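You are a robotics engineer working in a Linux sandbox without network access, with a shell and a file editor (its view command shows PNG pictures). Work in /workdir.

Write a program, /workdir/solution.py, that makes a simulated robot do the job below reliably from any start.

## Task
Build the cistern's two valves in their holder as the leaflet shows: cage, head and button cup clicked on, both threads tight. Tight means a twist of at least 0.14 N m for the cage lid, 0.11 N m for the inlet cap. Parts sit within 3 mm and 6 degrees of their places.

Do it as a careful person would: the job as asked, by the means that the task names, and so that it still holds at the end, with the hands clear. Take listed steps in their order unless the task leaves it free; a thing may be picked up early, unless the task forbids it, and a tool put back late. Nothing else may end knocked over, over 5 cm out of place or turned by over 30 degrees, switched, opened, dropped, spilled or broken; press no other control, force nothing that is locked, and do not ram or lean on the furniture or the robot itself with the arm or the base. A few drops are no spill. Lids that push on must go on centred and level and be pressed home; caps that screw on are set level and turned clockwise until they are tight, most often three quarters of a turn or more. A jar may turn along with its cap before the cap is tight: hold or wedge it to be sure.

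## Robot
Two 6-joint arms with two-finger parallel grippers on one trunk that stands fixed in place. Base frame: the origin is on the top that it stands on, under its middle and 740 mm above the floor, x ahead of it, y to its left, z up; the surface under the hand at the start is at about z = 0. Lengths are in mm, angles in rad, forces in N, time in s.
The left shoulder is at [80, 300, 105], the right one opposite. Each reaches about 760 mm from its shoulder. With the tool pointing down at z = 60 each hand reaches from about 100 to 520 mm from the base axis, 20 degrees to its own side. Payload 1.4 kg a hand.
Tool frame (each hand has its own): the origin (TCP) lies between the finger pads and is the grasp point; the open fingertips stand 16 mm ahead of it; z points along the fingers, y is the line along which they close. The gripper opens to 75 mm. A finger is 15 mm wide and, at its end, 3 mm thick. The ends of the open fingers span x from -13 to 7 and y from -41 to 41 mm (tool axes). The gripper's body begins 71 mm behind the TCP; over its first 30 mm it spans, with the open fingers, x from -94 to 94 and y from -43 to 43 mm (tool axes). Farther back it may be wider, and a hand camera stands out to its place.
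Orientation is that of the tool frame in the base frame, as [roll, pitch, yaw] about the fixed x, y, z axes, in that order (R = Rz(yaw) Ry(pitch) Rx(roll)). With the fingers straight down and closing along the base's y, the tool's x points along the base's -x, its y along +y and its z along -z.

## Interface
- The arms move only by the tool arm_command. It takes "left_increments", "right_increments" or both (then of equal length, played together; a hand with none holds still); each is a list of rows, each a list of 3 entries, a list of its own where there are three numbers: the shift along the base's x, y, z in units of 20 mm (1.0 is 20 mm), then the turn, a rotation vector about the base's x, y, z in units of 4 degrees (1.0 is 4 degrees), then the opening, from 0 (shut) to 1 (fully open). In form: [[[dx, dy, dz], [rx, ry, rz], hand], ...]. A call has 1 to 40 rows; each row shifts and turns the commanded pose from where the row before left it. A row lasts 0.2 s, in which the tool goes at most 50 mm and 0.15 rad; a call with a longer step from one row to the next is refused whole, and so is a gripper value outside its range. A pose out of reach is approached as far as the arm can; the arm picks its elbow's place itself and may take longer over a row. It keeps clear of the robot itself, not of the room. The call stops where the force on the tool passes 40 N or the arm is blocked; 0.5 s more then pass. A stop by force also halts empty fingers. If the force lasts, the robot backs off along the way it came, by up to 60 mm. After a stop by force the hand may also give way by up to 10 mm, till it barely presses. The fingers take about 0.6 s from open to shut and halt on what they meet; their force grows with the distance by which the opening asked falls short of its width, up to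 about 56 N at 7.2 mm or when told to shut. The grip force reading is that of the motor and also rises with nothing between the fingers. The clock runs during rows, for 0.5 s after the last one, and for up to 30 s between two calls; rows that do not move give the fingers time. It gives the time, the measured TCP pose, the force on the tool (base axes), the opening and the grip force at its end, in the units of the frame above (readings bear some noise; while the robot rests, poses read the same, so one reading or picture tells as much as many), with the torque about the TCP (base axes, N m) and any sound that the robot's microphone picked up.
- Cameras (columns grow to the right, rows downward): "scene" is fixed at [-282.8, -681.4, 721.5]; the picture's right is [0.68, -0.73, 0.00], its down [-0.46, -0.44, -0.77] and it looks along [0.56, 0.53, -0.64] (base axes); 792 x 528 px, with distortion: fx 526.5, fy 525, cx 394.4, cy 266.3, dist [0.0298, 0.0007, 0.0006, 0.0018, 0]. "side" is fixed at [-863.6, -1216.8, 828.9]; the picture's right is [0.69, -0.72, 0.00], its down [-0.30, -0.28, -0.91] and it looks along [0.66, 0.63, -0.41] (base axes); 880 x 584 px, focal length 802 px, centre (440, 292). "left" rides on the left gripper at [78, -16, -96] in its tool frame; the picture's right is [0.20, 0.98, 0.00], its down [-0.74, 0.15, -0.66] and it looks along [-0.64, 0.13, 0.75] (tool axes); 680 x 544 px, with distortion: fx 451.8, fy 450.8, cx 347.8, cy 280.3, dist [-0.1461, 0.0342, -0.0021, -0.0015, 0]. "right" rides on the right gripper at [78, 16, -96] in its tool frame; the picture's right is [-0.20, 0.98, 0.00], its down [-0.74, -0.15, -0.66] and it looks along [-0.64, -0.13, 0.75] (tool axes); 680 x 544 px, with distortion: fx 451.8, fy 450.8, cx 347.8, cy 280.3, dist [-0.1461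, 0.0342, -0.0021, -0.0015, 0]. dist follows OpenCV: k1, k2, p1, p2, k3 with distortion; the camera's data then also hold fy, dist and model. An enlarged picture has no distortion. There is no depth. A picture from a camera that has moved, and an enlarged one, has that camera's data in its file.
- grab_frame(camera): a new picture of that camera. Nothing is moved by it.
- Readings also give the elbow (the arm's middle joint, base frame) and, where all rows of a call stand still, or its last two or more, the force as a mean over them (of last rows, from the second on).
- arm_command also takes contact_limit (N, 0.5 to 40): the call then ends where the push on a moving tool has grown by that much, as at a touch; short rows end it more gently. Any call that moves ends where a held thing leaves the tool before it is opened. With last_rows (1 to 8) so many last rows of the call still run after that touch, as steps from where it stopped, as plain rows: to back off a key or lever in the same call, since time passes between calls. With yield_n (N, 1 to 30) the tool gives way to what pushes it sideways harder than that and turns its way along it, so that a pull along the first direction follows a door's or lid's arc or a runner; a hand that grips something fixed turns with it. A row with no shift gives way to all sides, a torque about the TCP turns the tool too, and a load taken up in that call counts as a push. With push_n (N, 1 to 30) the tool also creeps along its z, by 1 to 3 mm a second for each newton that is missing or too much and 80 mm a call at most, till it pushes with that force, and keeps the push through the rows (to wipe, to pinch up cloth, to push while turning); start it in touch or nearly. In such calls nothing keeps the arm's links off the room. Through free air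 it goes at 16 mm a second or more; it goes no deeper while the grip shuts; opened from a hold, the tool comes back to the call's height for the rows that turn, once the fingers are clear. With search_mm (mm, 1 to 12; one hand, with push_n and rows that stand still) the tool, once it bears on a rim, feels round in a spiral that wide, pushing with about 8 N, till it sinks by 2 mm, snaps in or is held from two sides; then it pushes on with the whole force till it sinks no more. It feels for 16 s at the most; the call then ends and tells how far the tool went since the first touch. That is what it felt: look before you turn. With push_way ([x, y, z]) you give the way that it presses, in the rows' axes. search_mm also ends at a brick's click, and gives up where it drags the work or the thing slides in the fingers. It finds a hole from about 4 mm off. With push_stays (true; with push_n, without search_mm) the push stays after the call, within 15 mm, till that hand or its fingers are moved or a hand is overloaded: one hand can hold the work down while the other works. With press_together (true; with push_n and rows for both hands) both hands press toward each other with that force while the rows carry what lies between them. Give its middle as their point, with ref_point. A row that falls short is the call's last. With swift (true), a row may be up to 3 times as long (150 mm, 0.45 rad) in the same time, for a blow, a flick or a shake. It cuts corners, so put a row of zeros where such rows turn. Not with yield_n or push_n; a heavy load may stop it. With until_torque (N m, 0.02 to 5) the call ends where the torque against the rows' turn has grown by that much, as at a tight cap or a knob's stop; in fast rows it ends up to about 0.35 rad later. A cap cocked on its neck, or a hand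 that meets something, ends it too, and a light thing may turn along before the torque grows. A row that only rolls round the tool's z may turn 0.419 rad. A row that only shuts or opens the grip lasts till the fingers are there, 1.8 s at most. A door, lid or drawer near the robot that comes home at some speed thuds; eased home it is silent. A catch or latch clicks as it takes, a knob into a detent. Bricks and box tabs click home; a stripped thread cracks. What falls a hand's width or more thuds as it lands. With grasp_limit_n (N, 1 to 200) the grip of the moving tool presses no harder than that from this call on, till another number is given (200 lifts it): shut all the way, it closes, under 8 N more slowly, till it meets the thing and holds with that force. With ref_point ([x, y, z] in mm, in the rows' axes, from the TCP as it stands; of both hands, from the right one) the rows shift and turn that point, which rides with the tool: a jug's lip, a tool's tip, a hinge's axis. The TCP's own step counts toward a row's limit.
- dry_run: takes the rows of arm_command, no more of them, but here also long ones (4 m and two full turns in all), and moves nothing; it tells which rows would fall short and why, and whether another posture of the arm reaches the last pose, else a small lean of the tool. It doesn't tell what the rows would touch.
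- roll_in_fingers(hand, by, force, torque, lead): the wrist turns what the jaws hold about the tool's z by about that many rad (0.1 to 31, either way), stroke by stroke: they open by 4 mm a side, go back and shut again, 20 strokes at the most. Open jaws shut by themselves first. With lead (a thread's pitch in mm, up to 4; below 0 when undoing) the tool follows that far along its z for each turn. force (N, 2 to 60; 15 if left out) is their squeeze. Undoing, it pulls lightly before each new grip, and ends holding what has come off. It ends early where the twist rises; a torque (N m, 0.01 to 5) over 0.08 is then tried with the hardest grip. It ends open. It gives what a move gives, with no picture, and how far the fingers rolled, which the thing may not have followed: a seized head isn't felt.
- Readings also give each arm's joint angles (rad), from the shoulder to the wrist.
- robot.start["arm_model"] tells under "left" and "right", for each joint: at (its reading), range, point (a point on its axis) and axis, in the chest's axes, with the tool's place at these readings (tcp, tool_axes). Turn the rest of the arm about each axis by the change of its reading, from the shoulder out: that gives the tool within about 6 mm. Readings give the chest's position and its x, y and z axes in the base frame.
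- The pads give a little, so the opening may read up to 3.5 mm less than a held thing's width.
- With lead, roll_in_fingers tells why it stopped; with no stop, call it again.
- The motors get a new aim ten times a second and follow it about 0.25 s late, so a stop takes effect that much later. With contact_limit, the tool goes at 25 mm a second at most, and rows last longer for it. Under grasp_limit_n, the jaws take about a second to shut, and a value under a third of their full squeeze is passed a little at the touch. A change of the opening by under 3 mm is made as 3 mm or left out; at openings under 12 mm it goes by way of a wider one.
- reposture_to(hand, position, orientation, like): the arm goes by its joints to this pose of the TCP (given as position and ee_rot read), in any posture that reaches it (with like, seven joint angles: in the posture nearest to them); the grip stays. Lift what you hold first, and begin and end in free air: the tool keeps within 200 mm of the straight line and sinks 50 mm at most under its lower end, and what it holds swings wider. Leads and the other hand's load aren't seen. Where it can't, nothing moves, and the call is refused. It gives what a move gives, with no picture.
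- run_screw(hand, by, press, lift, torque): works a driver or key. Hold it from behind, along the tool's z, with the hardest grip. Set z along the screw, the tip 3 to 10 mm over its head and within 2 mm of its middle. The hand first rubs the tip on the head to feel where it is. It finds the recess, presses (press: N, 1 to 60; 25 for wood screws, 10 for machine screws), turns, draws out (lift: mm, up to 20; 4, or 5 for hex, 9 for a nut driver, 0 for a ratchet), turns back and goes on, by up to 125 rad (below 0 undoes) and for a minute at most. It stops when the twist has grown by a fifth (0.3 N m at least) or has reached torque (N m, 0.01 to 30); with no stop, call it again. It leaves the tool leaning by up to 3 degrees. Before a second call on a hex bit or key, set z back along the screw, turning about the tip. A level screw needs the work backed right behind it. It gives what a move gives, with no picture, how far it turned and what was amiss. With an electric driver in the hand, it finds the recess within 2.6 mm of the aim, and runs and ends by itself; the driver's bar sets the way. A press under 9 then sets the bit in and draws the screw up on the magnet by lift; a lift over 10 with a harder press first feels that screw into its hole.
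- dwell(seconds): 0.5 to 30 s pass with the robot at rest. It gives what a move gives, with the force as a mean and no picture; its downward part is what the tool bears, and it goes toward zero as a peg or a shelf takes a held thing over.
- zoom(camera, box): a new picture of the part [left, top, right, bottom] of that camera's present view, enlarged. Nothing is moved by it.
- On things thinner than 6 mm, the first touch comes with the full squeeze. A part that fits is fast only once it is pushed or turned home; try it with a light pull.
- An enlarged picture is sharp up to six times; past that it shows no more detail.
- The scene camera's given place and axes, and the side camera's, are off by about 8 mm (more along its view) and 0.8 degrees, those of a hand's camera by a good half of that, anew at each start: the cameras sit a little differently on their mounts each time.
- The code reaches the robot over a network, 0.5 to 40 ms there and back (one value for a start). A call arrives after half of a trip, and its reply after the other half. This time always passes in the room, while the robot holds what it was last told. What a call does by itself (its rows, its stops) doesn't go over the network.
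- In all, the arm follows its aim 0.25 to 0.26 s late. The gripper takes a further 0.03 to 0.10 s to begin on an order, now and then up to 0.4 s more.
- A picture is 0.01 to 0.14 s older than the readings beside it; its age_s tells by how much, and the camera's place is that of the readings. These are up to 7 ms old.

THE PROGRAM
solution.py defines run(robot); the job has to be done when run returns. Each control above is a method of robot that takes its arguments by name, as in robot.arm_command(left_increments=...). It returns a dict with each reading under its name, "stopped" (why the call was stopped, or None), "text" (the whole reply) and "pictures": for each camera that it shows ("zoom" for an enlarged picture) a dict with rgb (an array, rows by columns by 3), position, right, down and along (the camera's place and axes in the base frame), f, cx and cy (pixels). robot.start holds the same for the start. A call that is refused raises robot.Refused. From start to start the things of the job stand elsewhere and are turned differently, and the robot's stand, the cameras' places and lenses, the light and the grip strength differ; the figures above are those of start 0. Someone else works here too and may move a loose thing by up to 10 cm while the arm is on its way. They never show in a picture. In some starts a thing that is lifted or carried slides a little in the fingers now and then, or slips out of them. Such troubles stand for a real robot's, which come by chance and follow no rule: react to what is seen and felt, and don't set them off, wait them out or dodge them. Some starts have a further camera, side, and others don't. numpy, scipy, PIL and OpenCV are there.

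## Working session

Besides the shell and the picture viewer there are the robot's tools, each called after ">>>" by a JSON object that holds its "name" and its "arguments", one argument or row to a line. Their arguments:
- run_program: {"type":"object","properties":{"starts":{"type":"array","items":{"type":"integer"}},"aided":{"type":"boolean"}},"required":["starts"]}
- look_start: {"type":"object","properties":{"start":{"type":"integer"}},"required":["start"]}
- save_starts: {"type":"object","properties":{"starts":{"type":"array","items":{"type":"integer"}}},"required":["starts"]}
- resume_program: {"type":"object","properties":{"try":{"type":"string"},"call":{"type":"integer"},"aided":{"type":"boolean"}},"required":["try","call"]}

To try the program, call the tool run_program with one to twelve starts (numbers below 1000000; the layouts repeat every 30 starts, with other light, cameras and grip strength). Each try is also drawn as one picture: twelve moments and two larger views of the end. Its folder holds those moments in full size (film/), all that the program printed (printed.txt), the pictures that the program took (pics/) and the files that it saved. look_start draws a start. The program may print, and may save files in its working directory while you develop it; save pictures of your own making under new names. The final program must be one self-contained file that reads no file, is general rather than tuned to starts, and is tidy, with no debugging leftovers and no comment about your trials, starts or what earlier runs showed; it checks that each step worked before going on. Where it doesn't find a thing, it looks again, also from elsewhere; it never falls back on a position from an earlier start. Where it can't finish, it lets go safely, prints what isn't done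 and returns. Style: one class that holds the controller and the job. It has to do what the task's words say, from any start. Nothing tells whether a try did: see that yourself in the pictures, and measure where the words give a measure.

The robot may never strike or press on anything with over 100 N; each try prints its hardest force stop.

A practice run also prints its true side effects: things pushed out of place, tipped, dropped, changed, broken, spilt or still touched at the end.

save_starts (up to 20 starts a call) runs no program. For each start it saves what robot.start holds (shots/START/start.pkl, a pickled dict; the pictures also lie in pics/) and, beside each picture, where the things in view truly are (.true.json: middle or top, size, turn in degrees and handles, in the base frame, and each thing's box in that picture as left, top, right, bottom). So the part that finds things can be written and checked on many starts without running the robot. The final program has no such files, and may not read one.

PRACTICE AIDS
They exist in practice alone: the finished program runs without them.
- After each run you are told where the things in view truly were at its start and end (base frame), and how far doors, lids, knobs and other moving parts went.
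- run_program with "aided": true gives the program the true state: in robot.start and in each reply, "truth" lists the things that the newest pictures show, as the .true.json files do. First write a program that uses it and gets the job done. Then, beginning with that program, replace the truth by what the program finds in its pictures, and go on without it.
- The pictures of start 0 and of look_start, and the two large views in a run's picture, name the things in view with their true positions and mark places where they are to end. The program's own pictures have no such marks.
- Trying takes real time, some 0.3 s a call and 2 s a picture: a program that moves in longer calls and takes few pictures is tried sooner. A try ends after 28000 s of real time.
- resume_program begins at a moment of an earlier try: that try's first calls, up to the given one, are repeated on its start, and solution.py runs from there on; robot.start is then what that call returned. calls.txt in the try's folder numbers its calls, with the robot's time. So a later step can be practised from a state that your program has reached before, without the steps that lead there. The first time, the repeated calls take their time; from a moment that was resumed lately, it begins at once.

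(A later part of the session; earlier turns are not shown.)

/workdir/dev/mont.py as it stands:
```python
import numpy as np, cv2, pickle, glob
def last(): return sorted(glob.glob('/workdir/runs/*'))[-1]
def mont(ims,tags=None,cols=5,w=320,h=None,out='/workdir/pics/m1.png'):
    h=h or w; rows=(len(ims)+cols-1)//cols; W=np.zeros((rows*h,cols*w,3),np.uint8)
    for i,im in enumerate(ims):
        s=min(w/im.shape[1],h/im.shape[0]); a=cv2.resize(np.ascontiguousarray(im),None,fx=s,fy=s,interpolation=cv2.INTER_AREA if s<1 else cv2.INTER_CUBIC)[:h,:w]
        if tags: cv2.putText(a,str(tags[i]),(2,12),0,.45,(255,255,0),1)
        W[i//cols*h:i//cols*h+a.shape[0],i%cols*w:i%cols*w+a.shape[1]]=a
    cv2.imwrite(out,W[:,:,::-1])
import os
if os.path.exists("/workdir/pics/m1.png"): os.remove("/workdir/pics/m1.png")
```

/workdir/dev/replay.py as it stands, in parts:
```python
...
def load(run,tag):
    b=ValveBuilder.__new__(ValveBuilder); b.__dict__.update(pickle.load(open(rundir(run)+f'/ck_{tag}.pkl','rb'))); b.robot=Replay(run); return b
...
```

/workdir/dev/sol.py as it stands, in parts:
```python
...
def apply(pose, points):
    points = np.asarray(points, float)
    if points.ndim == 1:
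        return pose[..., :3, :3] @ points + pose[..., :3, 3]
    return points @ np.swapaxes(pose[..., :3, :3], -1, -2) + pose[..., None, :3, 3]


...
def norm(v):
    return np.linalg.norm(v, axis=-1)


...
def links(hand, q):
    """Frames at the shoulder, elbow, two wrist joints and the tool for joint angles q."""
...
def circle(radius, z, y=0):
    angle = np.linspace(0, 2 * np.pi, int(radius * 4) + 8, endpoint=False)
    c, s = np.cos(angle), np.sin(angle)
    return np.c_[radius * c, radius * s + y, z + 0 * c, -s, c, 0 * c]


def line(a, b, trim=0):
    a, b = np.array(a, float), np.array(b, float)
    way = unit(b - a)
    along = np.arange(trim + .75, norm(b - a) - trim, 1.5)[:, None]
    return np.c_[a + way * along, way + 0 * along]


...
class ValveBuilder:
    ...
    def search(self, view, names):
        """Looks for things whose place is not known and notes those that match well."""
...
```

```bash
cd /workdir; cat src/2_shapes.py; cat dev/replay.py dev/t40.py dev/t41.py dev/lg.py dev/mv.py dev/e_dry.py
```

```text
# ---------------------------------------------------------------- shape models

def circle(radius, z, y=0):
    angle = np.linspace(0, 2 * np.pi, int(radius * 4) + 8, endpoint=False)
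    c, s = np.cos(angle), np.sin(angle)
    return np.c_[radius * c, radius * s + y, z + 0 * c, -s, c, 0 * c]


def line(a, b, trim=0):
    a, b = np.array(a, float), np.array(b, float)
    way = unit(b - a)
    along = np.arange(trim + .75, norm(b - a) - trim, 1.5)[:, None]
    return np.c_[a + way * along, way + 0 * along]


def rectangle(half_x, half_y, z, y=0, trim=1):
    corners = np.array([(half_x, half_y, 0), (-half_x, half_y, 0), (-half_x, -half_y, 0), (half_x, -half_y, 0)])
    return [line(a + (0, y, z), b + (0, y, z), trim) for a, b in zip(corners, np.roll(corners, 1, 0))]


@lru_cache(None)
def shape(name):
    """A thing as tubes (z0, z1, inner and outer radius), boxes (middle, half size) and edges (point, tangent)."""
    tubes, boxes, edges, walls = [], [], [], []
    if name in PARTS:
        colour, profile = PARTS[name]
        sides = list(zip(profile, profile[1:] + profile[:1]))
        levels = sorted({z for _, z in profile})
        for z0, z1 in zip(levels, levels[1:]):
            radii = sorted(np.interp(z, *zip(*sorted([a[::-1], b[::-1]]))) for a, b in sides
                           if min(a[1], b[1]) <= z0 and max(a[1], b[1]) >= z1 for z in (z0, z1))
            tubes.append((z0, z1, radii[1], radii[-2]))
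        edges = [circle(r, z) for r, z in profile if r]
        walls = [(a[0], z) for a, b in sides if a[0] == b[0] > 0 for z in np.arange(a[1] + .75, b[1], 1.5)]
        if name in PEGS:
            half = PEGS[name]
            boxes = [(0, 0, PEG_LENGTH / 2, half, half, PEG_LENGTH / 2)]
            edges += rectangle(half, half, 0)
            edges += [line((x, y, 0), (x, y, PEG_LENGTH)) for x in (-half, half) for y in (-half, half)]
        height, radius = levels[-1], max(r for r, _ in profile)
    elif name == 'holder':
        colour, height, radius = 'wood', HOLDER_TOP, 150
        boxes = [(0, 2.8, height / 2, 55, 135, height / 2)]
        edges = rectangle(55, 135, height, 2.8, 7) + rectangle(55, 135, 0, 2.8, 7)
        for y, half, ring in ((FLUSH, 14, 29.3), (INLET, 8.5, 21.3)):
            edges += rectangle(half, half, height, y) + [circle(r, height + 2.9, y) for r in (ring, ring + 2.5)]
    elif name in BLOCKS:
        colour, height, radius = 'wood', 26, 50
        boxes = [(0, 0, 13, 35, 35, 13)]
        edges = rectangle(35, 35, 26, 0, 5) + rectangle(35, 35, 0, 0, 5) + rectangle(*[BLOCKS[name][0]] * 2, 26)
    else:
        colour, height, radius = 'white', LEAFLET_HEIGHT, LEAFLET_WIDTH / 2
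        boxes = [(5, 0, height / 2, 5, radius, height / 2)]
        edges = [line((0, -radius, z), (0, radius, z)) for z in (0, height)]
    period = 0 if name in PARTS and name not in PEGS else 2 * np.pi if name == 'holder' else np.pi / 2
    return SimpleNamespace(colour=colour, height=height, radius=radius, period=period, edges=np.vstack(edges),
                           tubes=np.reshape(tubes, (-1, 4)), boxes=np.reshape(boxes, (-1, 6)),
                           walls=np.reshape(walls, (-1, 2)), middle=np.array([0, 0, height / 2]))


def blocks_rays(name, start, end, shrink):
    """Which of the segments from start to end (in the thing's frame) pass through it."""
    model = shape(name)
    start, way = start[:, None], (end - start)[:, None] + 1e-9
    hit = np.zeros(len(start), bool)
    if len(model.tubes):
        z0, z1, inner, outer = model.tubes.T
        a, b = (z0 - start[..., 2]) / way[..., 2], (z1 - start[..., 2]) / way[..., 2]
        enter, leave = np.maximum(np.minimum(a, b), 0), np.minimum(np.maximum(a, b), 1)
        ww, sw, ss = ((u[..., :2] * v[..., :2]).sum(-1) for u, v in ((way, way), (start, way), (start, start)))
        near, first, last = (ss + t * (2 * sw + t * ww) for t in (np.clip(-sw / ww, enter, leave), enter, leave))
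        hit |= ((enter < leave) & (near < (outer - shrink) ** 2)
                & (np.maximum(first, last) > (inner + shrink * (inner > 0)) ** 2)).any(1)
    if len(model.boxes):
        middle, half = (model.boxes[:, :3] - start) / way, (model.boxes[:, 3:] - shrink) / abs(way)
        hit |= (np.maximum((middle - half).max(-1), 0) < np.minimum((middle + half).min(-1), 1)).any(1)
    return hit


def outline(name, eye, every=1):
    """Visible edge points seen from the eye, their normals across the view, and which of them are on the
    silhouette (there the normal points outward)."""
    model = shape(name)
    edges = [model.edges[::every]]
    radius, z = model.walls[::every].T
    seen = radius < np.hypot(eye[0], eye[1])
    for side in (-1, 1):
        angle = np.arctan2(eye[1], eye[0]) + side * np.arccos(radius[seen] / np.hypot(eye[0], eye[1]))
        edges.append(np.c_[radius[seen] * np.cos(angle), radius[seen] * np.sin(angle), z[seen],
                           np.tile([0, 0, 1], (seen.sum(), 1))])
    edges = np.vstack(edges)
    sight = unit(eye - edges[:, :3])
    seen = ~blocks_rays(name, edges[:, :3] + .8 * sight, eye, .3)
    points, normals, sight = edges[seen, :3], unit(np.cross(edges[seen, 3:], sight[seen])), sight[seen]
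    beside = points + np.reshape([-.5, .5, -1.8, 1.8], (4, 1, 1)) * normals
    solid = blocks_rays(name, np.vstack(beside - 400 * sight), np.vstack(beside + 400 * sight), 0).reshape(4, -1)
    rim = solid[0] != solid[1]
    keep = rim | solid.all(0)               # a crease right beside the silhouette cannot be told from it
    return points[keep], np.where(solid[1][:, None], -normals, normals)[keep], rim[keep]


@lru_cache(None)
def template(name, azimuth, polar):
    """Points just inside and just outside a thing's silhouette, for a direction of view given in degrees."""
    model = shape(name)
    sight = apply(turn('z', np.radians(azimuth)) @ turn('y', np.radians(polar)), (0, 0, 1))
    points, normals, rim = outline(name, model.middle + (350 + model.radius) * sight)
    inside = points[~rim] if model.colour != 'wood' else points[rim] * (.5, .5, 1)
    gap = 5 if model.colour == 'wood' else 2.2
    inside, outside = np.vstack([points[rim] - gap * normals[rim], inside[::3]]), points[rim] + gap * normals[rim]
    if model.colour == 'chrome':            # its sides mirror the table
        inside = inside[inside[:, 2] > model.height - 5]
    return np.array([p[np.linspace(0, len(p) - 1, 32).astype(int)] for p in (inside, outside)]).reshape(-1, 3)


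@lru_cache(None)
def rests(name):
    """A thing's poses at rest on a level face, its middle over the origin."""
    model = shape(name)
    poses = {'upright': np.eye(4)}
    if name in PARTS:
        rim = np.array([p for p in PARTS[name][1] + [(PEGS.get(name, 0), 0)] if p[0]], float)
        weight = (model.tubes[:, 1] - model.tubes[:, 0]) * (model.tubes[:, 3] ** 2 - model.tubes[:, 2] ** 2)
        centre = np.average(model.tubes[:, :2].mean(1), weights=weight)
        tilts = np.radians(np.arange(55, 126))
        drop = (rim[:, :1] * np.sin(tilts) - (rim[:, 1:] - centre) * np.cos(tilts)).max(0)
        lows = [i for i in range(1, len(tilts) - 1) if drop[i - 1] > drop[i] <= drop[i + 1]]
        for label, tilt in [('upside down', np.pi)] * (name not in PEGS) + [('lying', tilts[i]) for i in
                                                                              sorted(lows, key=lambda i: drop[i])[:1]]:
            pose = turn('y', tilt) @ shift(-model.middle)
            poses[label] = shift(0, 0, -apply(pose, np.c_[rim[:, 0], 0 * rim[:, 0], rim[:, 1]])[:, 2].min()) @ pose
    return poses


# ---------------------------------------------------------------- pictures

@lru_cache(None)
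def hue_tables():
    """For each hue, how well every pair of log ratios matches it; shine pales a colour, shade deepens it."""
    grid = np.stack(np.meshgrid(*[np.arange(-128, 128) / 64] * 2, indexing='ij'), -1)
    plain, match = np.array(HUES['plain']), {}
    for name, hue in HUES.items():
        way = hue - plain + 1e-6
        low, high = {'table': (.8, 1.6), 'wood': (.65, 1.5)}.get(name, (.55, 1.6))
        along = np.clip((grid - plain) @ way / (way @ way), low, high)
        match[name] = 1 / (.03 + norm(grid - plain - along[..., None] * way)) ** 4
    return {name: (m / sum(match.values())).astype(np.float32) for name, m in match.items()}


def make_view(picture, table):
    """A picture freed of distortion, with its pixels' hues relative to the table's."""
    rgb, f, centre = picture['rgb'], picture['f'], np.array([picture['cx'], picture['cy']]) - .5
    if 'dist' in picture:
        lens = np.array([[f, 0, centre[0]], [0, picture['fy'], centre[1]], [0, 0, 1]])
        ideal = np.array([[f, 0, centre[0]], [0, f, centre[1]], [0, 0, 1]])
        maps = cv2.initUndistortRectifyMap(lens, np.array(picture['dist']), None, ideal, rgb.shape[1::-1], cv2.CV_32FC1)
        rgb = cv2.remap(rgb, *maps, cv2.INTER_CUBIC, borderMode=cv2.BORDER_REPLICATE)
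    image = cv2.GaussianBlur(rgb.astype(np.float32), (0, 0), .8)
    tone = cv2.transform(np.log(image + 6), np.float32([[1, -1, 0], [0, -1, 1], [1 / 3] * 3]))
    sample = tone[::6, ::6].reshape(-1, 3)
    sample = sample[norm(sample[:, :2] - table[:2]) < .15]
    for reach in (.12, .07):
        alike = sample[(norm(sample[:, :2] - table[:2]) < reach) & (abs(sample[:, 2] - table[2]) < .8)]
        if len(alike) > 600:
            table = np.median(alike, 0)
    tone -= np.float32(table)
    tone[..., 0] += .11 * np.minimum(tone[..., 2], 0) ** 2 - .03 * np.minimum(tone[..., 2], 0)   # shade takes the table's tint
    cell = np.clip(tone[..., :2] * 64 + 128.5, 0, 255).astype(np.uint16)
    u, _, v = np.linalg.svd(np.c_[picture['right'], picture['down'], picture['along']])
    pose = shift(picture['position'])
    pose[:3, :3] = u @ v
    return SimpleNamespace(image=image, f=f, centre=centre, pose=pose, table=table, colours={},
                           hue=cell[..., 0] * 256 + cell[..., 1], light=tone[..., 2].copy(),
                           fingers=np.zeros(rgb.shape[:2], bool), tool=None, arm=np.zeros((0, 4)))


def colour_map(view, colour):
    """For each pixel, how surely it has that colour."""
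    if colour not in view.colours:
        match = hue_tables()['plain' if colour in BRIGHTNESS else colour].ravel()[view.hue]
        if colour in BRIGHTNESS:
            low, high = BRIGHTNESS[colour]
            match *= np.clip((view.light - low) / .2 + .5, .35, 1) * np.clip((high - view.light) / .2 + .5, 0, 1)
        view.colours[colour] = match
    return view.colours[colour]


def project(view, points):
    """Pixels of points given in the camera's frame."""
    return points[..., :2] / np.maximum(points[..., 2:], 1) * view.f + view.centre


def pixels_at(image, uv, outside):
    x, y = np.moveaxis((uv + .5).astype(np.int32), -1, 0)
    rows, columns = image.shape
    within = (x > 2) & (y > 2) & (x < columns - 3) & (y < rows - 3)
    return np.where(within, image[y * within, x * within], outside)


def find_edges(view, uv, across, reach, colour=None, rim=None):
    """Distance along 'across' from each pixel to the likeliest edge within reach, and that edge's strength.
    On a silhouette, edges with the colour inside and not outside are preferred."""
    steps = np.arange(-reach - 1.5, reach + 1.6, .5)
    spots = (uv[:, None] + across[:, None] * steps[:, None]).astype(np.float32)
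    along = (across[:, None, ::-1] * (1.5, -1.5)).astype(np.float32)
    strip = sum(cv2.remap(view.image, spots + k * along, None, cv2.INTER_LINEAR, borderMode=cv2.BORDER_REPLICATE)
                for k in (-1, 0, 1)) / 3
    slope, steps = norm(strip[:, 4:] - strip[:, :-4]) / 2, steps[3:-3]
    peak = (slope[:, 1:-1] >= slope[:, :-2]) & (slope[:, 1:-1] > slope[:, 2:])
    score = np.sqrt(slope[:, 1:-1]) * peak * np.exp(-(steps / reach) ** 2)
    if colour is not None:
        inner, outer = (pixels_at(colour_map(view, colour), spots[:, 3:-3] + k * across[:, None], .5) for k in (-2, 2))
        score *= np.where(rim[:, None], (.2 + inner) * (1.3 - outer), 1)
    best, rows = score.argmax(1), np.arange(len(uv))
    a, b, c = (slope[rows, best + k] for k in range(3))
    found = score.max(1) > 0
    return (steps[best] + .25 * (a - c) / np.minimum(a - 2 * b + c, -1e-6)) * found, b * found


def edge_slopes(view, points, normals):
    """For edge points in the camera's frame: their pixels, the picture's direction across each edge, and how many
    pixels it moves that way for each mm that the point moves."""
    uv = project(view, points)
    normals = unit(normals - unit(points) * (normals * unit(points)).sum(1)[:, None])
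    across = unit(normals[:, :2])
    return uv, across, np.c_[across, -(across * points[:, :2]).sum(1) / points[:, 2]] * view.f / points[:, 2:]


def finger_corners(opening):
    return np.array([[[(front, side * (opening / 2 + inner), z), (front, side * (opening / 2 + outer), z),
                       (back, side * (opening / 2 + outer), z), (back, side * (opening / 2 + inner), z)]
                      for z, front, back, inner, outer in FINGER] for side in (-1, 1)])


def finger_mask(view, tool, opening):
    """The pixels that the fingers cover; 'tool' is the tool's pose in the camera's frame."""
    mask = np.zeros(view.hue.shape, np.uint8)
    for finger in project(view, apply(tool, finger_corners(opening))):
        for a, b in zip(finger, finger[1:]):
            cv2.fillConvexPoly(mask, np.int32(cv2.convexHull(np.float32(np.r_[a, b])) * 16), 1, shift=4)
    return mask


def fit_fingers(view, tool, opening):
    """Corrects the tool's pose in the camera's frame from the fingers' silhouettes; also gives their match."""
    edges = np.vstack([line(a, b) for finger in finger_corners(opening)
                       for a, b in [*zip(finger[:-1].reshape(-1, 3), finger[1:].reshape(-1, 3)),
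                                    *zip(finger[0], np.roll(finger[0], 1, 0))]])
    dark = colour_map(view, 'chrome')

    def silhouette(pose):
        points = apply(pose, edges[:, :3])
        uv, across, slope = edge_slopes(view, points, np.cross(edges[:, 3:] @ pose[:3, :3].T, points))
        mask = finger_mask(view, pose, opening)
        out = pixels_at(mask, uv - 2 * across, 1) - pixels_at(mask, uv + 2 * across, 1).astype(float)
        keep = (out != 0) & (uv[:, 1] < BODY_ROW)
        return points[keep], uv[keep], (across * out[:, None])[keep], (slope * out[:, None])[keep]

    def refine(pose):
        for reach in (12, 9, 6, 4, 3, 2, 2):
            points, uv, across, slope = silhouette(pose)
            offset, strength = find_edges(view, uv, across, reach)
            weight = np.minimum(strength / 10, 1) / (1 + (offset / (.3 * reach)) ** 2)
            jacobian, prior = np.c_[np.cross(points, slope), slope], np.array([3e5] * 3 + [1.] * 3)
            away = change(np.eye(4), pose @ inverse(tool))
            pose = twist(np.linalg.solve(jacobian.T * weight @ jacobian + np.diag(prior),
                                         jacobian.T * weight @ offset - prior * away)) @ pose
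        return pose, np.mean((abs(offset) < .7) & (strength > 3))

    def align(pose):
        points, uv, across, _ = (a[::3] for a in silhouette(pose))
        moves = np.mgrid[-12:12.1:.6, -12:12.1:.6].reshape(2, -1).T
        moved = uv + moves[:, None] * view.f / points[:, 2:]
        score = (pixels_at(dark, moved - 4 * across, 0) - pixels_at(dark, moved + 4 * across, 0)).mean(1)
        return shift(*moves[score.argmax()], 0) @ pose

    return max((refine(align(shift(0, 0, z) @ tool)) for z in range(-20, 21, 4)), key=lambda fit: fit[1])


def behind_spheres(eyes, points, spheres):
    """For each eye and point: is one of the spheres (middle, radius) between them?"""
    sight, middles = points - eyes[..., None, :], spheres[:, :3] - eyes[..., None, :]
    along = unit(sight) @ np.swapaxes(middles, -1, -2)
    return ((along > 0) & (along < norm(sight)[..., None])
            & (norm(middles)[..., None, :] ** 2 - along ** 2 < (spheres[:, 3] + 1.5) ** 2)).any(-1)


def hidden(view, points, others):
    """Which points (base frame) lie outside the picture, or behind the fingers, the other arm or other things."""
    uv = project(view, apply(inverse(view.pose), points))
    fingers = pixels_at(view.fingers.view(np.uint8), uv, 2)
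    out = (fingers == 2) | (fingers == 1) & (apply(inverse(view.tool), points)[:, 0] < FINGER[0, 1] + 1)
    eye = view.pose[:3, 3]
    start = points + 1.5 * unit(eye - points)
    for other in others:
        back = inverse(other.pose)
        out |= blocks_rays(other.name, apply(back, start), apply(back, eye), -.3)
    return out | behind_spheres(eye, points, view.arm)


def in_line(view, name, pose, things):
    """The things that may stand between the camera and that thing."""
    def cone(n, p):
        way = apply(p, shape(n).middle) - view.pose[:3, 3]
        size = np.hypot(shape(n).radius, shape(n).height / 2)
        return unit(way), np.arcsin(min(1, size / norm(way))), norm(way), size
    way, spread, far, size = cone(name, pose)
    cones = [(thing, *cone(thing.name, thing.pose)) for thing in things if thing.name != name]
    return [t for t, w, s, f, z in cones if np.arccos(min(1, w @ way)) < spread + s and f - z < far + size]


def fit_shape(view, name, pose, frame, sigma, others, slack=2.5, squash=np.eye(4)):
    """Fits a thing's edges to the picture, from a pose that is right to within the slack. The thing may leave that
    pose by about sigma: turns and shifts along the axes of 'frame'. Gives the pose, how well it matches and what the
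    picture alone tells about it, or None where too little of it shows."""
    model, camera, prior, e = shape(name), inverse(view.pose) @ squash, pose, np.zeros(6)
    others = in_line(view, name, pose, others)
    pixel = norm(apply(camera @ pose, model.middle)) / view.f
    stiffness, colour = 1 / np.square(sigma), model.colour if model.colour != 'chrome' else None
    for i, r in enumerate(r for r in (25, 18, 13, 9, 6, 4, 3, 2, 2) if r <= max(9, 1.2 * slack / pixel)):
        if i % 2 == 0:
            points, normals, rim = outline(name, apply(inverse(pose), view.pose[:3, 3]), int(2.5 * pixel + .5) or 1)
            seen = ~hidden(view, apply(pose, points), others)
            share = seen.mean() if len(seen) else 0
            points, normals, rim = points[seen], normals[seen], rim[seen]
            if rim.sum() < 12:
                return None
        relative = camera @ pose
        uv, across, slope = edge_slopes(view, apply(relative, points), normals @ relative[:3, :3].T)
        offset, strength = find_edges(view, uv, across, r, colour, rim)
        weight = np.minimum(strength / 10, 1) ** 2 / (1 + (offset / (.45 * r)) ** 2) ** 2
        weight *= np.where(rim | (r < 4.5) | (colour is None), 1, .2)
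        slope = slope @ relative[:3, :3]
        jacobian = np.c_[np.cross(points, slope), slope]
        information, pull = jacobian.T * weight @ jacobian, jacobian.T * weight @ offset
        carry, measured = adjoint(inverse(pose) @ frame), pose
        e = e + np.linalg.solve(carry.T @ information @ carry / r + np.diag(stiffness), carry.T @ pull / r - stiffness * e)
        pose = frame @ twist(e) @ inverse(frame) @ prior
    sharp = np.minimum(strength / 4, 1) * np.exp(-(offset / max(1.3, .45 / pixel)) ** 2)
    inner, outer = (pixels_at(colour_map(view, model.colour), uv + k * across / pixel, .5) for k in (-1.5, 1.5))
    filled = inner[points[:, 2] > model.height - 3] if model.colour == 'chrome' else inner[rim]
    around = pixels_at(colour_map(view, 'table'), uv + 3 * across / pixel, .5)
    return SimpleNamespace(name=name, pose=pose, share=share, strain=norm(e / sigma), uv=uv, free=around[rim].mean(),
                           rim=sharp[rim].mean(), creases=sharp[~rim].sum() / max(1, (~rim).sum()),
                           filled=filled.sum() / max(1, len(filled)), spilled=outer[rim].mean(),
                           relative=inverse(view.pose) @ measured, information=information, pull=pull)


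def rank_poses(view, name, poses, match):
    """How well each pose's silhouette covers the matching pixels; unknown pixels are NaN in 'match'."""
    model, eye = shape(name), view.pose[:3, 3]
    sight = unit(((eye - apply(poses, model.middle))[:, None] @ poses[:, :3, :3])[:, 0])
    azimuth, polar = np.arctan2(sight[:, 1], sight[:, 0]), np.arccos(sight[:, 2])
    if name in PARTS:
        poses, azimuth = poses @ turn('z', azimuth), 0 * azimuth
    keys, index = np.unique(np.rint(np.degrees(azimuth) / 30 % 12) * 100 + np.degrees(polar) // 8, return_inverse=True)
    templates = np.float32([template(name, key // 100 * 30, key % 100 * 8 + 4) for key in keys])
    relative, scores = np.float32(inverse(view.pose) @ poses), []
    for i in range(0, len(poses), 2000):
        batch = relative[i:i + 2000]
        points = templates[index[i:i + 2000]] @ np.swapaxes(batch[:, :3, :3], 1, 2) + batch[:, None, :3, 3]
        values = pixels_at(match, project(view, points), np.nan).reshape(len(batch), 2, -1)
        known = (values == values).sum(2)
        mean = np.nansum(values, 2) / (known + 3)
        scores.append((mean[:, 0] - mean[:, 1]) * (known.min(1) >= 13))
    return np.concatenate(scores)


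import json, glob, pickle, re, time, sys, os
from sol import *
import sol
from mont import mont
np.set_printoptions(precision=2,suppress=True,linewidth=200)
def pic(f):
    p=json.load(open(f[:-3]+'json')); p['rgb']=cv2.imread(f)[:,:,::-1].copy(); return p
def rundir(run): return glob.glob(f'/workdir/runs/{run}*')[0]
class Replay:
    def __init__(s,run):
        s.dir=rundir(run); s.log=pickle.load(open(s.dir+'/log.pkl','rb'))
        s.start={**s.log[0]['r'],'pictures':{h:pic(f'{s.dir}/pics/000_{h}.png') for h in HANDS if os.path.exists(f'{s.dir}/pics/000_{h}.png')}}
        s.shots=[l for l in s.log if l['control'] in('grab_frame','zoom')]; s.byn={l['n']:l for l in s.log}
        fs=sorted([f for f in glob.glob(s.dir+'/pics/*.png') if '/000_' not in f],key=lambda f:int(f.split('/')[-1].split('_')[0]))
        for l,f in zip(s.shots[::-1],fs[::-1]): l['file']=f
    def reply(s,l):
        k='zoom' if l['control']=='zoom' else l['args']['camera']
        return {**l['r'],'pictures':{k:pic(l['file'])}}
    def grab_frame(s,camera,box=None): return s.reply(s.cur)
    zoom=grab_frame
def show(v,name,f,size=300,scale=None):
    c=f.uv.mean(0); half=max(np.ptp(f.uv,axis=0).max()*.62,25); k=size/2/half
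    M=np.float32([[k,0,size/2-k*c[0]],[0,k,size/2-k*c[1]]]); im=np.uint8(np.clip(cv2.warpAffine(v.image,M,(size,size),flags=cv2.INTER_CUBIC),0,255))
    for x,y in (f.uv-c)*k+size/2: cv2.circle(im,(int(x*16),int(y*16)),12,(255,0,255),-1,cv2.LINE_AA,4)
    cv2.putText(im,'%s q%.2f r%.2f c%.2f'%(name.split()[-1],quality(f),f.rim,f.creases),(2,size-22),0,.45,(255,255,0)); cv2.putText(im,'f%.2f s%.2f fr%.2f sh%.2f st%.1f'%(f.filled,f.spilled,f.free,f.share,f.strain),(2,size-6),0,.45,(255,255,0))
    return im
def load(run,tag):
    b=ValveBuilder.__new__(ValveBuilder); b.__dict__.update(pickle.load(open(rundir(run)+f'/ck_{tag}.pkl','rb'))); b.robot=Replay(run); return b
def view_of(b,n):
    l=b.robot.cur=b.robot.byn[n]; h=l['args']['camera']; b.reading.update(l['r']); b.watching[h]=None; b.play={k:np.zeros(6) for k in HANDS}
    if l['control']=='zoom': b.zoom_box=lambda *a:None
    return b.take_view(h,None if l['control']=='grab_frame' else 0)
def at(run,n,R=None):
    "the state just before picture call n, and that view"
    b=ValveBuilder.__new__(ValveBuilder); b.__dict__.update(pickle.load(open(rundir(run)+f'/st/{n-1}.pkl','rb'))); b.robot=R or Replay(run); b.glimpses=[]
    if not hasattr(b,'tables'): b.tables={h:[np.array(TABLE_HUE)] for h in HANDS}
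    l=b.robot.cur=b.robot.byn[n]; b.zoom_box=lambda *a:None
    return b,b.take_view(l['args']['camera'],None if l['control']=='grab_frame' else 0)
from replay import *
import traceback
b=load('022_start3','inlet_riser'); b.fastened=set(); b.twists={}
b.trace=print
def send(hand,aims,*a,**k):
    print('send',hand,len(aims)); raise KeyError
b.send=send
of=sol.find_path
def fp(gap,start,goal,margin,rng):
    t=time.process_time(); r=of(gap,start,goal,margin,rng); print('path',gap(np.array([start,goal])),start,goal,margin,r and len(r),time.process_time()-t); return r
sol.find_path=fp
plan=b.plan('valve seat',.01)
for h in HANDS: print(h,b.posture(h),b.tool(h)[:3,3],b.watching[h] is not None)
try: b.pick('valve seat',plan)
except Exception: print(traceback.format_exc()[-900:])
print({n:t.pose[:3,3].round() for n,t in b.known.items()})
from replay import *
def state(run,n):
    b=ValveBuilder.__new__(ValveBuilder); b.__dict__.update(pickle.load(open(rundir(run)+f'/st/{n}.pkl','rb'))); b.trace=print; return b
if __name__=='__main__':
    for n in (29,31,33,36,185,192):
        b=state('041_start4',n)
        for h in HANDS:
            q=b.posture(h); fr=links(h,q)
            m,t,_=b.spheres(h,q[None],[b.width(h)]); g=sphere_gaps(m,t[:,3],b.room(h),100)[0]
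            print(n,h,q,'elbow',fr[1][:3,3].round(),'wrist',fr[2][:3,3].round(),fr[3][:3,3].round(),'tcp',fr[4][:3,3].round(),'gap %.0f'%g.min(),m[0,g.argmin()].round())
    print(b.known['holder'].pose[:3,3],b.known['height ring'].pose[:3,3])
import sys,pickle,glob
from sol import *
np.set_printoptions(precision=1,suppress=True,linewidth=200)
run=glob.glob(f'/workdir/runs/{sys.argv[1]}*')[0]; a,b=int(sys.argv[2]),int(sys.argv[3])
for l in pickle.load(open(run+'/log.pkl','rb')):
    if a<=l['n']<=b:
        r=l['r']; k=l['args']
        if l['control']!='arm_command': print(l['n'],l['control'],k.get('camera')); continue
        h='left' if 'left_increments' in k else 'right'; rows=k[h+'_increments']
        aim=forward(h,l['aim'][h]); p=np.array(r[h+'_position'])
        print(l['n'],'/'.join(l['where'][-4:-1]),h[0],len(rows),'pos',p,'aim-pos',aim[:3,3]-p,'F',np.array(r[h+'_ft_force']),'w %.1f/%.0f g%.0f'%(r[h+'_width'],rows[-1][2]*75,r[h+'_grip_force']),r['stopped'] or '')
import sys; from mont import *
run=sys.argv[1]; run=glob.glob(f'/workdir/runs/{run}*')[0] if '/' not in run else run
a,b=(int(sys.argv[2]),int(sys.argv[3])) if len(sys.argv)>3 else (0,9999)
fs=[f for f in sorted(glob.glob(run+'/v/*.jpg')) if a<=int(f.split('/')[-1][:4])<=b]
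if len(sys.argv)>4: fs=[f for f in fs if f.endswith(tuple(x+'.jpg' for x in sys.argv[4].split(',')))]
n=len(fs); cols=2 if n<=4 else 3 if n<=9 else 4 if n<=16 else 6 if n<=36 else 8; w=min(680,1640//cols)
mont([cv2.imread(f)[:480,:,::-1] for f in fs],[f.split('/')[-1][:-4] for f in fs],cols,w,w*480//680); print(n)
def run(robot):
    b=Dev(robot); rng=np.random.default_rng(1); out=[]
    hand='left'
    q=rng.uniform((-2.3,-1.4,.6,-1.45,-1.45,-1.95),(2.3,1.3,2.98,1.45,1.45,1.95),(300000,6))
    fr=links(hand,q); t=fr[-1]
    keep=(t[:,2,2]<.1)&(t[:,2,3]>5)&(t[:,2,3]<300)&(t[:,0,3]>20)&((norm(t[:,:2,3]-(60,300))<260)|(norm(t[:,:2,3])<230)|(norm(t[:,:2,3]-(60,-300))<230))
    q=q[keep][:12000]
    g=np.concatenate([b.gap(hand,q[i:i+1000],np.full(len(q[i:i+1000]),50),pack(STAND)) for i in range(0,len(q),1000)])
    q=q[g>0][:700]
    start=forward(hand,b.aim[hand])
    for goal in q:
        e=change(start,forward(hand,goal))
        r=robot.dry_run(left_increments=[[(e[3:]/20).tolist(),(np.degrees(e[:3])/4).tolist(),.7]])
        out.append((goal,r['text']))
    pickle.dump(out,open('dry.pkl','wb'))
    for k in range(2):
        p=np.array(b.reading['left_position'])
        r=robot.reposture_to(hand='left',position=(p+(0,0,3*k)).tolist(),orientation=b.reading['left_ee_rot'],like=b.reading['left_joint angles'])
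        b.trace(r['t'],p,r['left_position'],r['left_joint angles'],r['text'][:200])
```

```bash
cd /workdir/dev; export OMP_NUM_THREADS=1; cat > t42.py <<'EOF'
from replay import *
import collections,re
D=pickle.load(open('/workdir/runs/042_start4/dry.pkl','rb'))
c=collections.Counter(re.sub(r'[-\d.]+','#',t)[:260] for q,t in D)
for k,v in c.most_common(14): print(v,k)
import matplotlib
EOF
python t42.py 2>&1 | cut -c1-330; cat /workdir/runs/042_start4/out.txt | cut -c1-300
```

```text
556 every row is in reach
58 left hand would fall short: row # (row #: joint # at its end (# is at the shoulder); short by # mm and # rad; another posture of the arm reaches the last pose)
32 left hand would fall short: row # (row #: the arm would meet the robot's body; short by # mm and # rad; no clear posture reaches the last pose from here; it does with the tool turned by [#, #, #] rad about the base axes)
20 left hand would fall short: row # (row #: the arm would meet the robot's body; short by # mm and # rad; another posture of the arm reaches the last pose)
18 left hand would fall short: row # (row #: the arm would meet the other arm; short by # mm and # rad; no clear posture reaches the last pose from here)
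11 left hand would fall short: row # (row #: the arm would meet the other arm; short by # mm and # rad; no clear posture reaches the last pose from here; it does with the tool turned by [#, #, #] rad about the base axes)
2 left hand would fall short: row # (row #: joint # at its end (# is at the shoulder); short by # mm and # rad; no clear posture reaches the last pose from here; it does with the tool turned by [#, #, #] rad about the base axes)
1 left hand would fall short: row # (row #: joint # at its end (# is at the shoulder); short by # mm and # rad; no clear posture reaches the last pose from here)
1 left hand would fall short: row # (row #: the arm would meet the robot's body; short by # mm and # rad; no clear posture reaches the last pose from here)
1 left hand would fall short: row # (row #: the arm can't take that pose from this posture; short by # mm and # rad; another posture of the arm reaches the last pose)
Traceback (most recent call last):
  File "/workdir/dev/t42.py", line 6, in <module>
    import matplotlib
ModuleNotFoundError: No module named 'matplotlib'
0 6.30 [398.8 296.9 118.8] [398.8, 296.7, 118.8] [0.005, 0.449, 0.0, 1.3, 1.407, 1.566, 0.005] t: 6.3
left_position: [398.8, 296.7, 118.8]
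left_ee_rot: [-3.136, -0.016, -3.142]
left_ft_force: [-0.1, 0.0, 0.9]
left_moment: [0.0, -0.02, 0.01]
left_width: 75.0
left_grip_force: 0.0
left_joint angle
0 7.00 [398.8 296.9 118.8] [398.8, 296.1, 121.9] [0.009, 0.449, 0.0, 1.288, 1.419, 1.566, 0.005] t: 7.0
left_position: [398.8, 296.1, 121.9]
left_ee_rot: [-3.136, -0.014, 3.14]
left_ft_force: [2.7, -0.2, 0.8]
left_moment: [0.01, 0.01, 0.0]
left_width: 75.0
left_grip_force: 0.1
left_joint angles: 
```

```bash
cd /workdir/dev; export OMP_NUM_THREADS=1; cat > t42.py <<'EOF'
from replay import *
import collections,re
D=pickle.load(open('/workdir/runs/042_start4/dry.pkl','rb'))
q=np.array([d[0] for d in D]); t=[d[1] for d in D]
bad=np.array([("robot's body" in x and 'no clear' in x) for x in t]); ok=np.array([('every row' in x or 'another posture' in x) for x in t])
fr=links('left',q)
for i in np.flatnonzero(bad):
    print(q[i],'el',fr[1][i,:3,3].round(),'w1',fr[2][i,:3,3].round(),'w2',fr[3][i,:3,3].round(),'tcp',fr[4][i,:3,3].round(),re.search(r'short by (\S+)',t[i]).group(1))
# plot
im=np.full((900,900,3),255,np.uint8)
def P(p): return (int(450-p[1]*1.0+100),int(600-p[0]*1.0))
for i in range(len(q)):
    if not(bad[i] or ok[i]): continue
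    c=(0,0,255) if bad[i] else (0,160,0)
    cv2.circle(im,P(fr[4][i,:3,3]),3,c,-1); cv2.line(im,P(fr[4][i,:3,3]),P(fr[3][i,:3,3]),c,1) if bad[i] else None
for b in ((60,300),(60,-300),(0,0)): cv2.circle(im,P(b),20,(0,0,0),2)
cv2.imwrite('/workdir/pics/m1.png',im)
EOF
python t42.py 2>&1 | cut -c1-330
```

```text
[-0.94 -0.99  2.54  0.75 -0.67  0.22] el [-59. 462. 250.] w1 [ 85. 265. 315.] w2 [118. 221. 266.] tcp [245. 234. 150.] 5.0
[ 0.49  0.12  2.66  0.69 -1.34 -0.08] el [106. 324. 367.] w1 [232. 392. 159.] w2 [210. 381.  89.] tcp [ 86. 497.  65.] 109.0
[ 1.85 -0.4   2.72  0.41  1.24  0.38] el [ 83. 219. 348.] w1 [ 23. 432. 226.] w2 [ 15. 461. 159.] tcp [163. 494.  79.] 87.0
[-0.86 -1.1   2.57  1.08 -0.27 -1.37] el [-81. 462. 226.] w1 [ 75. 282. 309.] w2 [102. 252. 247.] tcp [162. 188.  99.] 16.0
[ 0.45 -0.65  2.75  0.4   1.32 -0.08] el [-66. 239. 315.] w1 [152. 344. 244.] w2 [192. 364. 185.] tcp [252. 212. 129.] 4.0
[-1.88  0.04  1.3   1.32 -0.52 -0.44] el [ 51. 271. 369.] w1 [-18.  57. 482.] w2 [-28.  24. 417.] tcp [ 24. -30. 262.] 12.0
[ 1.15 -0.65  2.51  1.19  0.12 -0.9 ] el [  3. 171. 315.] w1 [105. 402. 303.] w2 [108. 408. 230.] tcp [152. 376.  67.] 24.0
[-1.13 -0.57  2.8   0.54 -1.32  0.23] el [  7. 411. 327.] w1 [106. 202. 226.] w2 [118. 178. 157.] tcp [254. 273. 111.] 18.0
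[-2.26 -0.69  2.66  0.03 -1.07 -0.19] el [154. 414. 309.] w1 [ -5. 222. 268.] w2 [-47. 170. 237.] tcp [ 23.  33. 161.] 10.0
[ 2.    0.4   2.69  1.42  1.19 -0.26] el [  9. 411. 349.] w1 [-22. 477. 107.] w2 [  8. 412.  92.] tcp [177. 424. 123.] 83.0
[-0.19 -1.23  2.64  0.99  0.19 -1.04] el [-165.  344.  193.] w1 [ 63. 299. 292.] w2 [112. 290. 238.] tcp [186. 206. 107.] 6.0
[-0.1  -0.62  2.81  0.88 -1.2   0.24] el [-74. 314. 319.] w1 [159. 290. 226.] w2 [165. 289. 152.] tcp [143. 451.  99.] 88.0
[-0.12 -0.19  2.52  1.23 -0.29  0.87] el [ 29. 304. 364.] w1 [247. 277. 240.] w2 [218. 281. 172.] tcp [142. 370.  47.] 16.0
[ 0.64 -0.92  2.82  0.46 -0.11  0.06] el [-93. 187. 265.] w1 [109. 337. 244.] w2 [151. 368. 191.] tcp [207. 436.  43.] 48.0
[-0.24 -0.45  2.85  0.98  1.33 -0.49] el [-32. 322. 343.] w1 [172. 273. 203.] w2 [155. 277. 132.] tcp [ 75. 125. 122.] 3.0
[ 0.58 -0.33  2.71  0.97 -1.16  1.24] el [  5. 263. 355.] w1 [183. 381. 220.] w2 [170. 373. 148.] tcp [ 60. 503. 122.] 19.0
[ 1.34  0.29  2.48  1.36  0.66 -0.29] el [ 82. 394. 358.] w1 [115. 535. 151.] w2 [101. 474. 110.] tcp [181. 326.  78.] 10.0
[ 2.17 -0.31  2.38  1.31 -0.02 -0.41] el [ 94. 251. 357.] w1 [-44. 451. 292.] w2 [-34. 437. 220.] tcp [ 22. 380.  67.] 142.0
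[-1.57  0.2   2.58  0.89 -1.41 -0.31] el [ 60. 229. 364.] w1 [ 60.  84. 157.] w2 [ 60. 121.  93.] tcp [222. 177.  80.] 21.0
[-0.78 -0.37  2.45  1.22 -0.11 -1.26] el [  6. 353. 351.] w1 [179. 182. 284.] w2 [170. 190. 211.] tcp [124. 202.  46.] 16.0
[-1.83 -0.45  2.62 -0.26 -0.74  0.91] el [ 85. 393. 342.] w1 [ 23. 164. 255.] w2 [  5.  97. 230.] tcp [116. -21. 172.] 3.0
[ 2.1  -0.13  2.62  0.79  0.87 -0.44] el [ 68. 287. 367.] w1 [-31. 457. 209.] w2 [-27. 448. 136.] tcp [120. 474.  49.] 41.0
[-2.24 -0.34  2.77  0.59 -1.16  0.26] el [102. 353. 354.] w1 [-25. 193. 206.] w2 [-31. 186. 133.] tcp [114. 116.  72.] 140.0
[-0.14 -0.97  2.88  0.32  1.28 -0.32] el [-136.  328.  253.] w1 [112. 292. 230.] w2 [171. 284. 185.] tcp [149. 122. 131.] 55.0
[ 0.17 -0.23  2.53  1.41  0.79  1.88] el [ 22. 294. 362.] w1 [240. 330. 242.] w2 [201. 323. 180.] tcp [147. 225.  50.] 21.0
[-0.3  -0.89  2.85  0.26 -1.44  0.51] el [-117.  355.  271.] w1 [121. 281. 233.] w2 [178. 264. 189.] tcp [205. 431. 158.] 30.0
[-0.12 -0.43  2.85  0.96 -1.34  0.13] el [-30. 311. 345.] w1 [177. 286. 202.] w2 [159. 288. 130.] tcp [129. 456. 109.] 94.0
[-1.85 -0.69  2.63  1.39 -0.91  0.34] el [101. 443. 308.] w1 [ 32. 202. 277.] w2 [ 36. 215. 204.] tcp [187. 231. 123.] 7.0
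[ 0.32 -0.92  2.64  0.64 -0.95 -0.29] el [-121.  241.  265.] w1 [118. 319. 288.] w2 [168. 335. 236.] tcp [171. 471. 130.] 20.0
[-1.34 -0.56  2.61  1.02 -0.63 -1.92] el [ 33. 418. 328.] w1 [ 88. 179. 269.] w2 [ 89. 174. 195.] tcp [157. 162.  37.] 5.0
[ 0.67 -0.87  2.98 -0.1  -1.42  0.72] el [-83. 187. 274.] w1 [106. 337. 202.] w2 [159. 378. 171.] tcp [ 41. 501. 142.] 150.0
[-1.6   0.48  2.17 -1.02 -0.98 -0.82] el [ 55. 158. 339.] w1 [ 50. -11. 152.] w2 [ 47. -85. 148.] tcp [ 163. -206.  112.] 15.0
[ 0.84 -0.4   2.59  1.32 -0.85 -1.71] el [  5. 239. 348.] w1 [162. 413. 255.] w2 [144. 394. 186.] tcp [ 43. 424.  51.] 85.0
```

View /workdir/pics/m1.png

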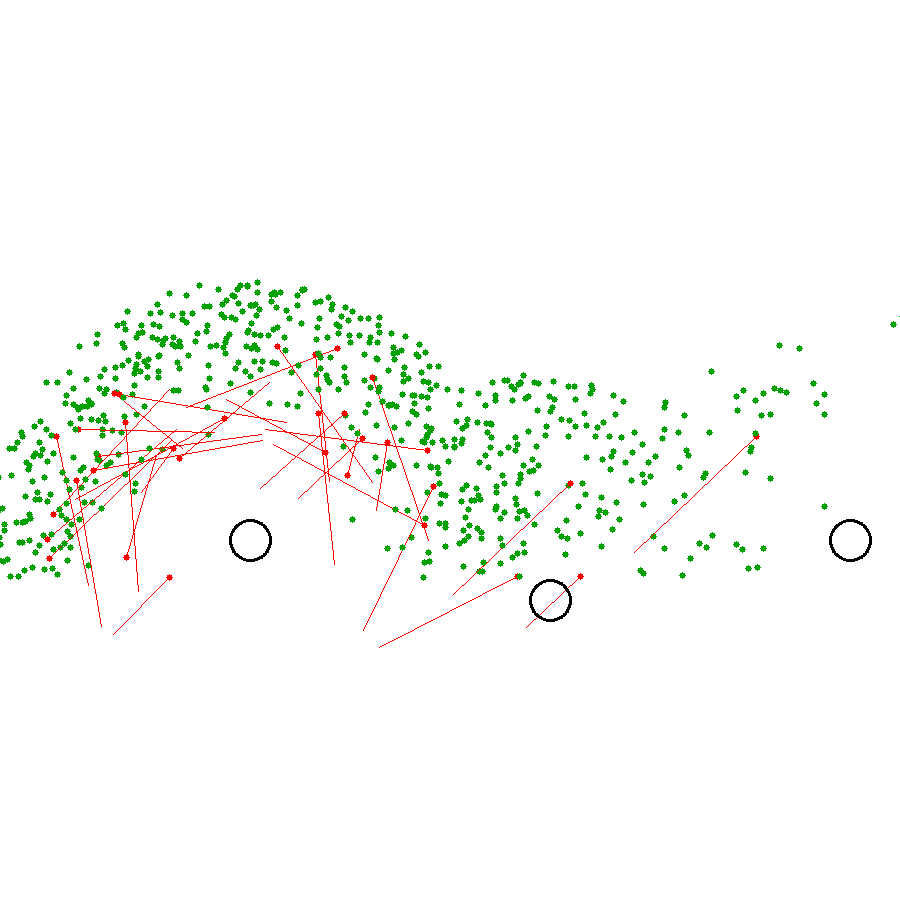

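```bash
cd /workdir/dev; export OMP_NUM_THREADS=1; cat > t42.py <<'EOF'
from replay import *
import collections,re
D=pickle.load(open('/workdir/runs/042_start4/dry.pkl','rb'))
q=np.array([d[0] for d in D]); t=[d[1] for d in D]
bad=np.array([("robot's body" in x and 'no clear' in x) for x in t]); ok=np.array([('every row' in x or 'another posture' in x) for x in t])
fr=links('left',q)
def seg(a,b,n=20): return a[:,None]+(b-a)[:,None]*np.linspace(0,1,n)[:,None]
P=lambda f,p=(0,0,0): apply(f,np.array(p,float))
N=len(q); C=lambda *p: np.tile(np.array(p,float),(N,1))
A={'w1w2':seg(P(fr[2]),P(fr[3])),'w2-body':seg(P(fr[3]),P(fr[4],(-44,0,-71))),'w2':P(fr[3])[:,None],'body':seg(P(fr[4],(-44,0,-100)),P(fr[4],(-44,0,-71))),'w2-tcp':seg(P(fr[3]),P(fr[4])),'cam':P(fr[4],(78,-16,-96))[:,None],'bodyx':seg(P(fr[4],(-90,0,-85)),P(fr[4],(0,0,-85))),'fore':seg(P(fr[1]),P(fr[2]))[:,8:],'motor':P(fr[2],(-52,0,74))[:,None],'tcp':P(fr[4])[:,None]}
B={'col':seg(C(60,300,0),C(60,300,105)),'sh':P(fr[0])[:,None],'upper':seg(P(fr[0]),P(fr[1])),'pole':seg(C(0,0,0),C(-170,0,560)),'pole0':seg(C(0,0,0),C(0,0,560))}
res=[]
F={}
for a in A:
  for b in B:
    d=norm(A[a][:,:,None]-B[b][:,None]).min((1,2)); F[a,b]=d
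    thr=np.sort(d[ok])[0]
    res.append(((d[bad]<thr).sum(),a,b,thr.round(),np.sort(d[ok])[:4].round()))
for r in sorted(res,key=lambda r:-r[0])[:14]: print(r)
keys=[('w2-body','col'),('w2-body','upper'),('cam','col'),('cam','upper'),('bodyx','col'),('bodyx','upper'),('motor','col'),('motor','upper'),('w2-body','pole')]
print(keys)
for i in np.flatnonzero(bad): print([int(F[k][i]) for k in keys],re.search(r'short by (\S+)',t[i]).group(1))
print([int(F[k][ok].min()) for k in keys])
EOF
python t42.py 2>&1 | cut -c1-330
```

```text
(np.int64(8), 'cam', 'col', np.float64(82.0), array([82., 88., 88., 88.]))
(np.int64(5), 'cam', 'sh', np.float64(75.0), array([75., 75., 76., 78.]))
(np.int64(3), 'w2-tcp', 'col', np.float64(99.0), array([ 99., 102., 102., 105.]))
(np.int64(3), 'w2-tcp', 'sh', np.float64(83.0), array([83., 84., 88., 89.]))
(np.int64(3), 'w2-tcp', 'upper', np.float64(82.0), array([82., 82., 88., 89.]))
(np.int64(2), 'bodyx', 'pole0', np.float64(15.0), array([15., 42., 47., 50.]))
(np.int64(1), 'w1w2', 'sh', np.float64(83.0), array([83., 86., 90., 92.]))
(np.int64(1), 'w2', 'col', np.float64(102.0), array([102., 106., 108., 108.]))
(np.int64(1), 'w2', 'sh', np.float64(83.0), array([83., 86., 90., 94.]))
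(np.int64(1), 'body', 'pole', np.float64(102.0), array([102., 106., 111., 118.]))
(np.int64(1), 'body', 'pole0', np.float64(34.0), array([34., 37., 40., 45.]))
(np.int64(1), 'w2-tcp', 'pole', np.float64(90.0), array([ 90.,  91.,  96., 100.]))
(np.int64(1), 'w2-tcp', 'pole0', np.float64(10.0), array([10., 11., 24., 39.]))
(np.int64(1), 'bodyx', 'pole', np.float64(78.0), array([78., 79., 83., 87.]))
[('w2-body', 'col'), ('w2-body', 'upper'), ('cam', 'col'), ('cam', 'upper'), ('bodyx', 'col'), ('bodyx', 'upper'), ('motor', 'col'), ('motor', 'upper'), ('w2-body', 'pole')]
[186, 174, 82, 71, 155, 141, 239, 228, 291] 5.0
[170, 151, 76, 68, 145, 130, 219, 202, 443] 109.0
[175, 156, 97, 92, 163, 146, 227, 208, 465] 87.0
[133, 118, 159, 146, 125, 108, 202, 192, 302] 16.0
[167, 150, 88, 80, 151, 135, 218, 201, 402] 4.0
[408, 263, 302, 215, 367, 263, 474, 313, 97] 12.0
[131, 112, 141, 132, 117, 100, 214, 198, 440] 24.0
[144, 126, 74, 71, 131, 116, 196, 178, 238] 18.0
[213, 198, 186, 167, 216, 199, 261, 245, 100] 10.0
[114, 95, 175, 96, 115, 99, 133, 130, 413] 83.0
[129, 114, 148, 143, 118, 105, 190, 182, 335] 6.0
[114, 96, 76, 71, 105, 94, 165, 146, 352] 88.0
[125, 106, 131, 110, 120, 102, 211, 191, 371] 16.0
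[142, 127, 76, 75, 139, 119, 194, 179, 418] 48.0
[100, 81, 133, 93, 109, 98, 149, 129, 243] 3.0
[136, 117, 189, 154, 144, 127, 186, 166, 426] 19.0
[129, 117, 153, 95, 124, 101, 207, 190, 429] 10.0
[145, 125, 104, 77, 117, 98, 239, 218, 417] 142.0
[178, 157, 79, 69, 151, 134, 223, 207, 148] 21.0
[141, 121, 167, 153, 134, 115, 228, 209, 284] 16.0
[244, 226, 212, 196, 264, 246, 286, 263, 105] 3.0
[171, 151, 129, 111, 147, 130, 224, 204, 448] 41.0
[148, 128, 75, 70, 132, 116, 200, 180, 142] 140.0
[137, 121, 85, 83, 131, 117, 187, 172, 291] 55.0
[127, 111, 93, 90, 110, 91, 191, 172, 323] 21.0
[148, 132, 81, 77, 137, 124, 198, 183, 346] 30.0
[102, 83, 81, 72, 99, 90, 151, 131, 345] 94.0
[113, 99, 126, 74, 108, 94, 165, 149, 234] 7.0
[172, 159, 95, 76, 149, 133, 224, 211, 405] 20.0
[143, 125, 200, 183, 144, 126, 204, 186, 224] 5.0
[142, 125, 86, 81, 136, 122, 186, 171, 428] 150.0
[387, 303, 503, 444, 419, 318, 399, 282, 122] 15.0
[126, 110, 111, 107, 105, 86, 185, 166, 436] 85.0
[100, 80, 82, 63, 93, 85, 134, 116, 89]
```

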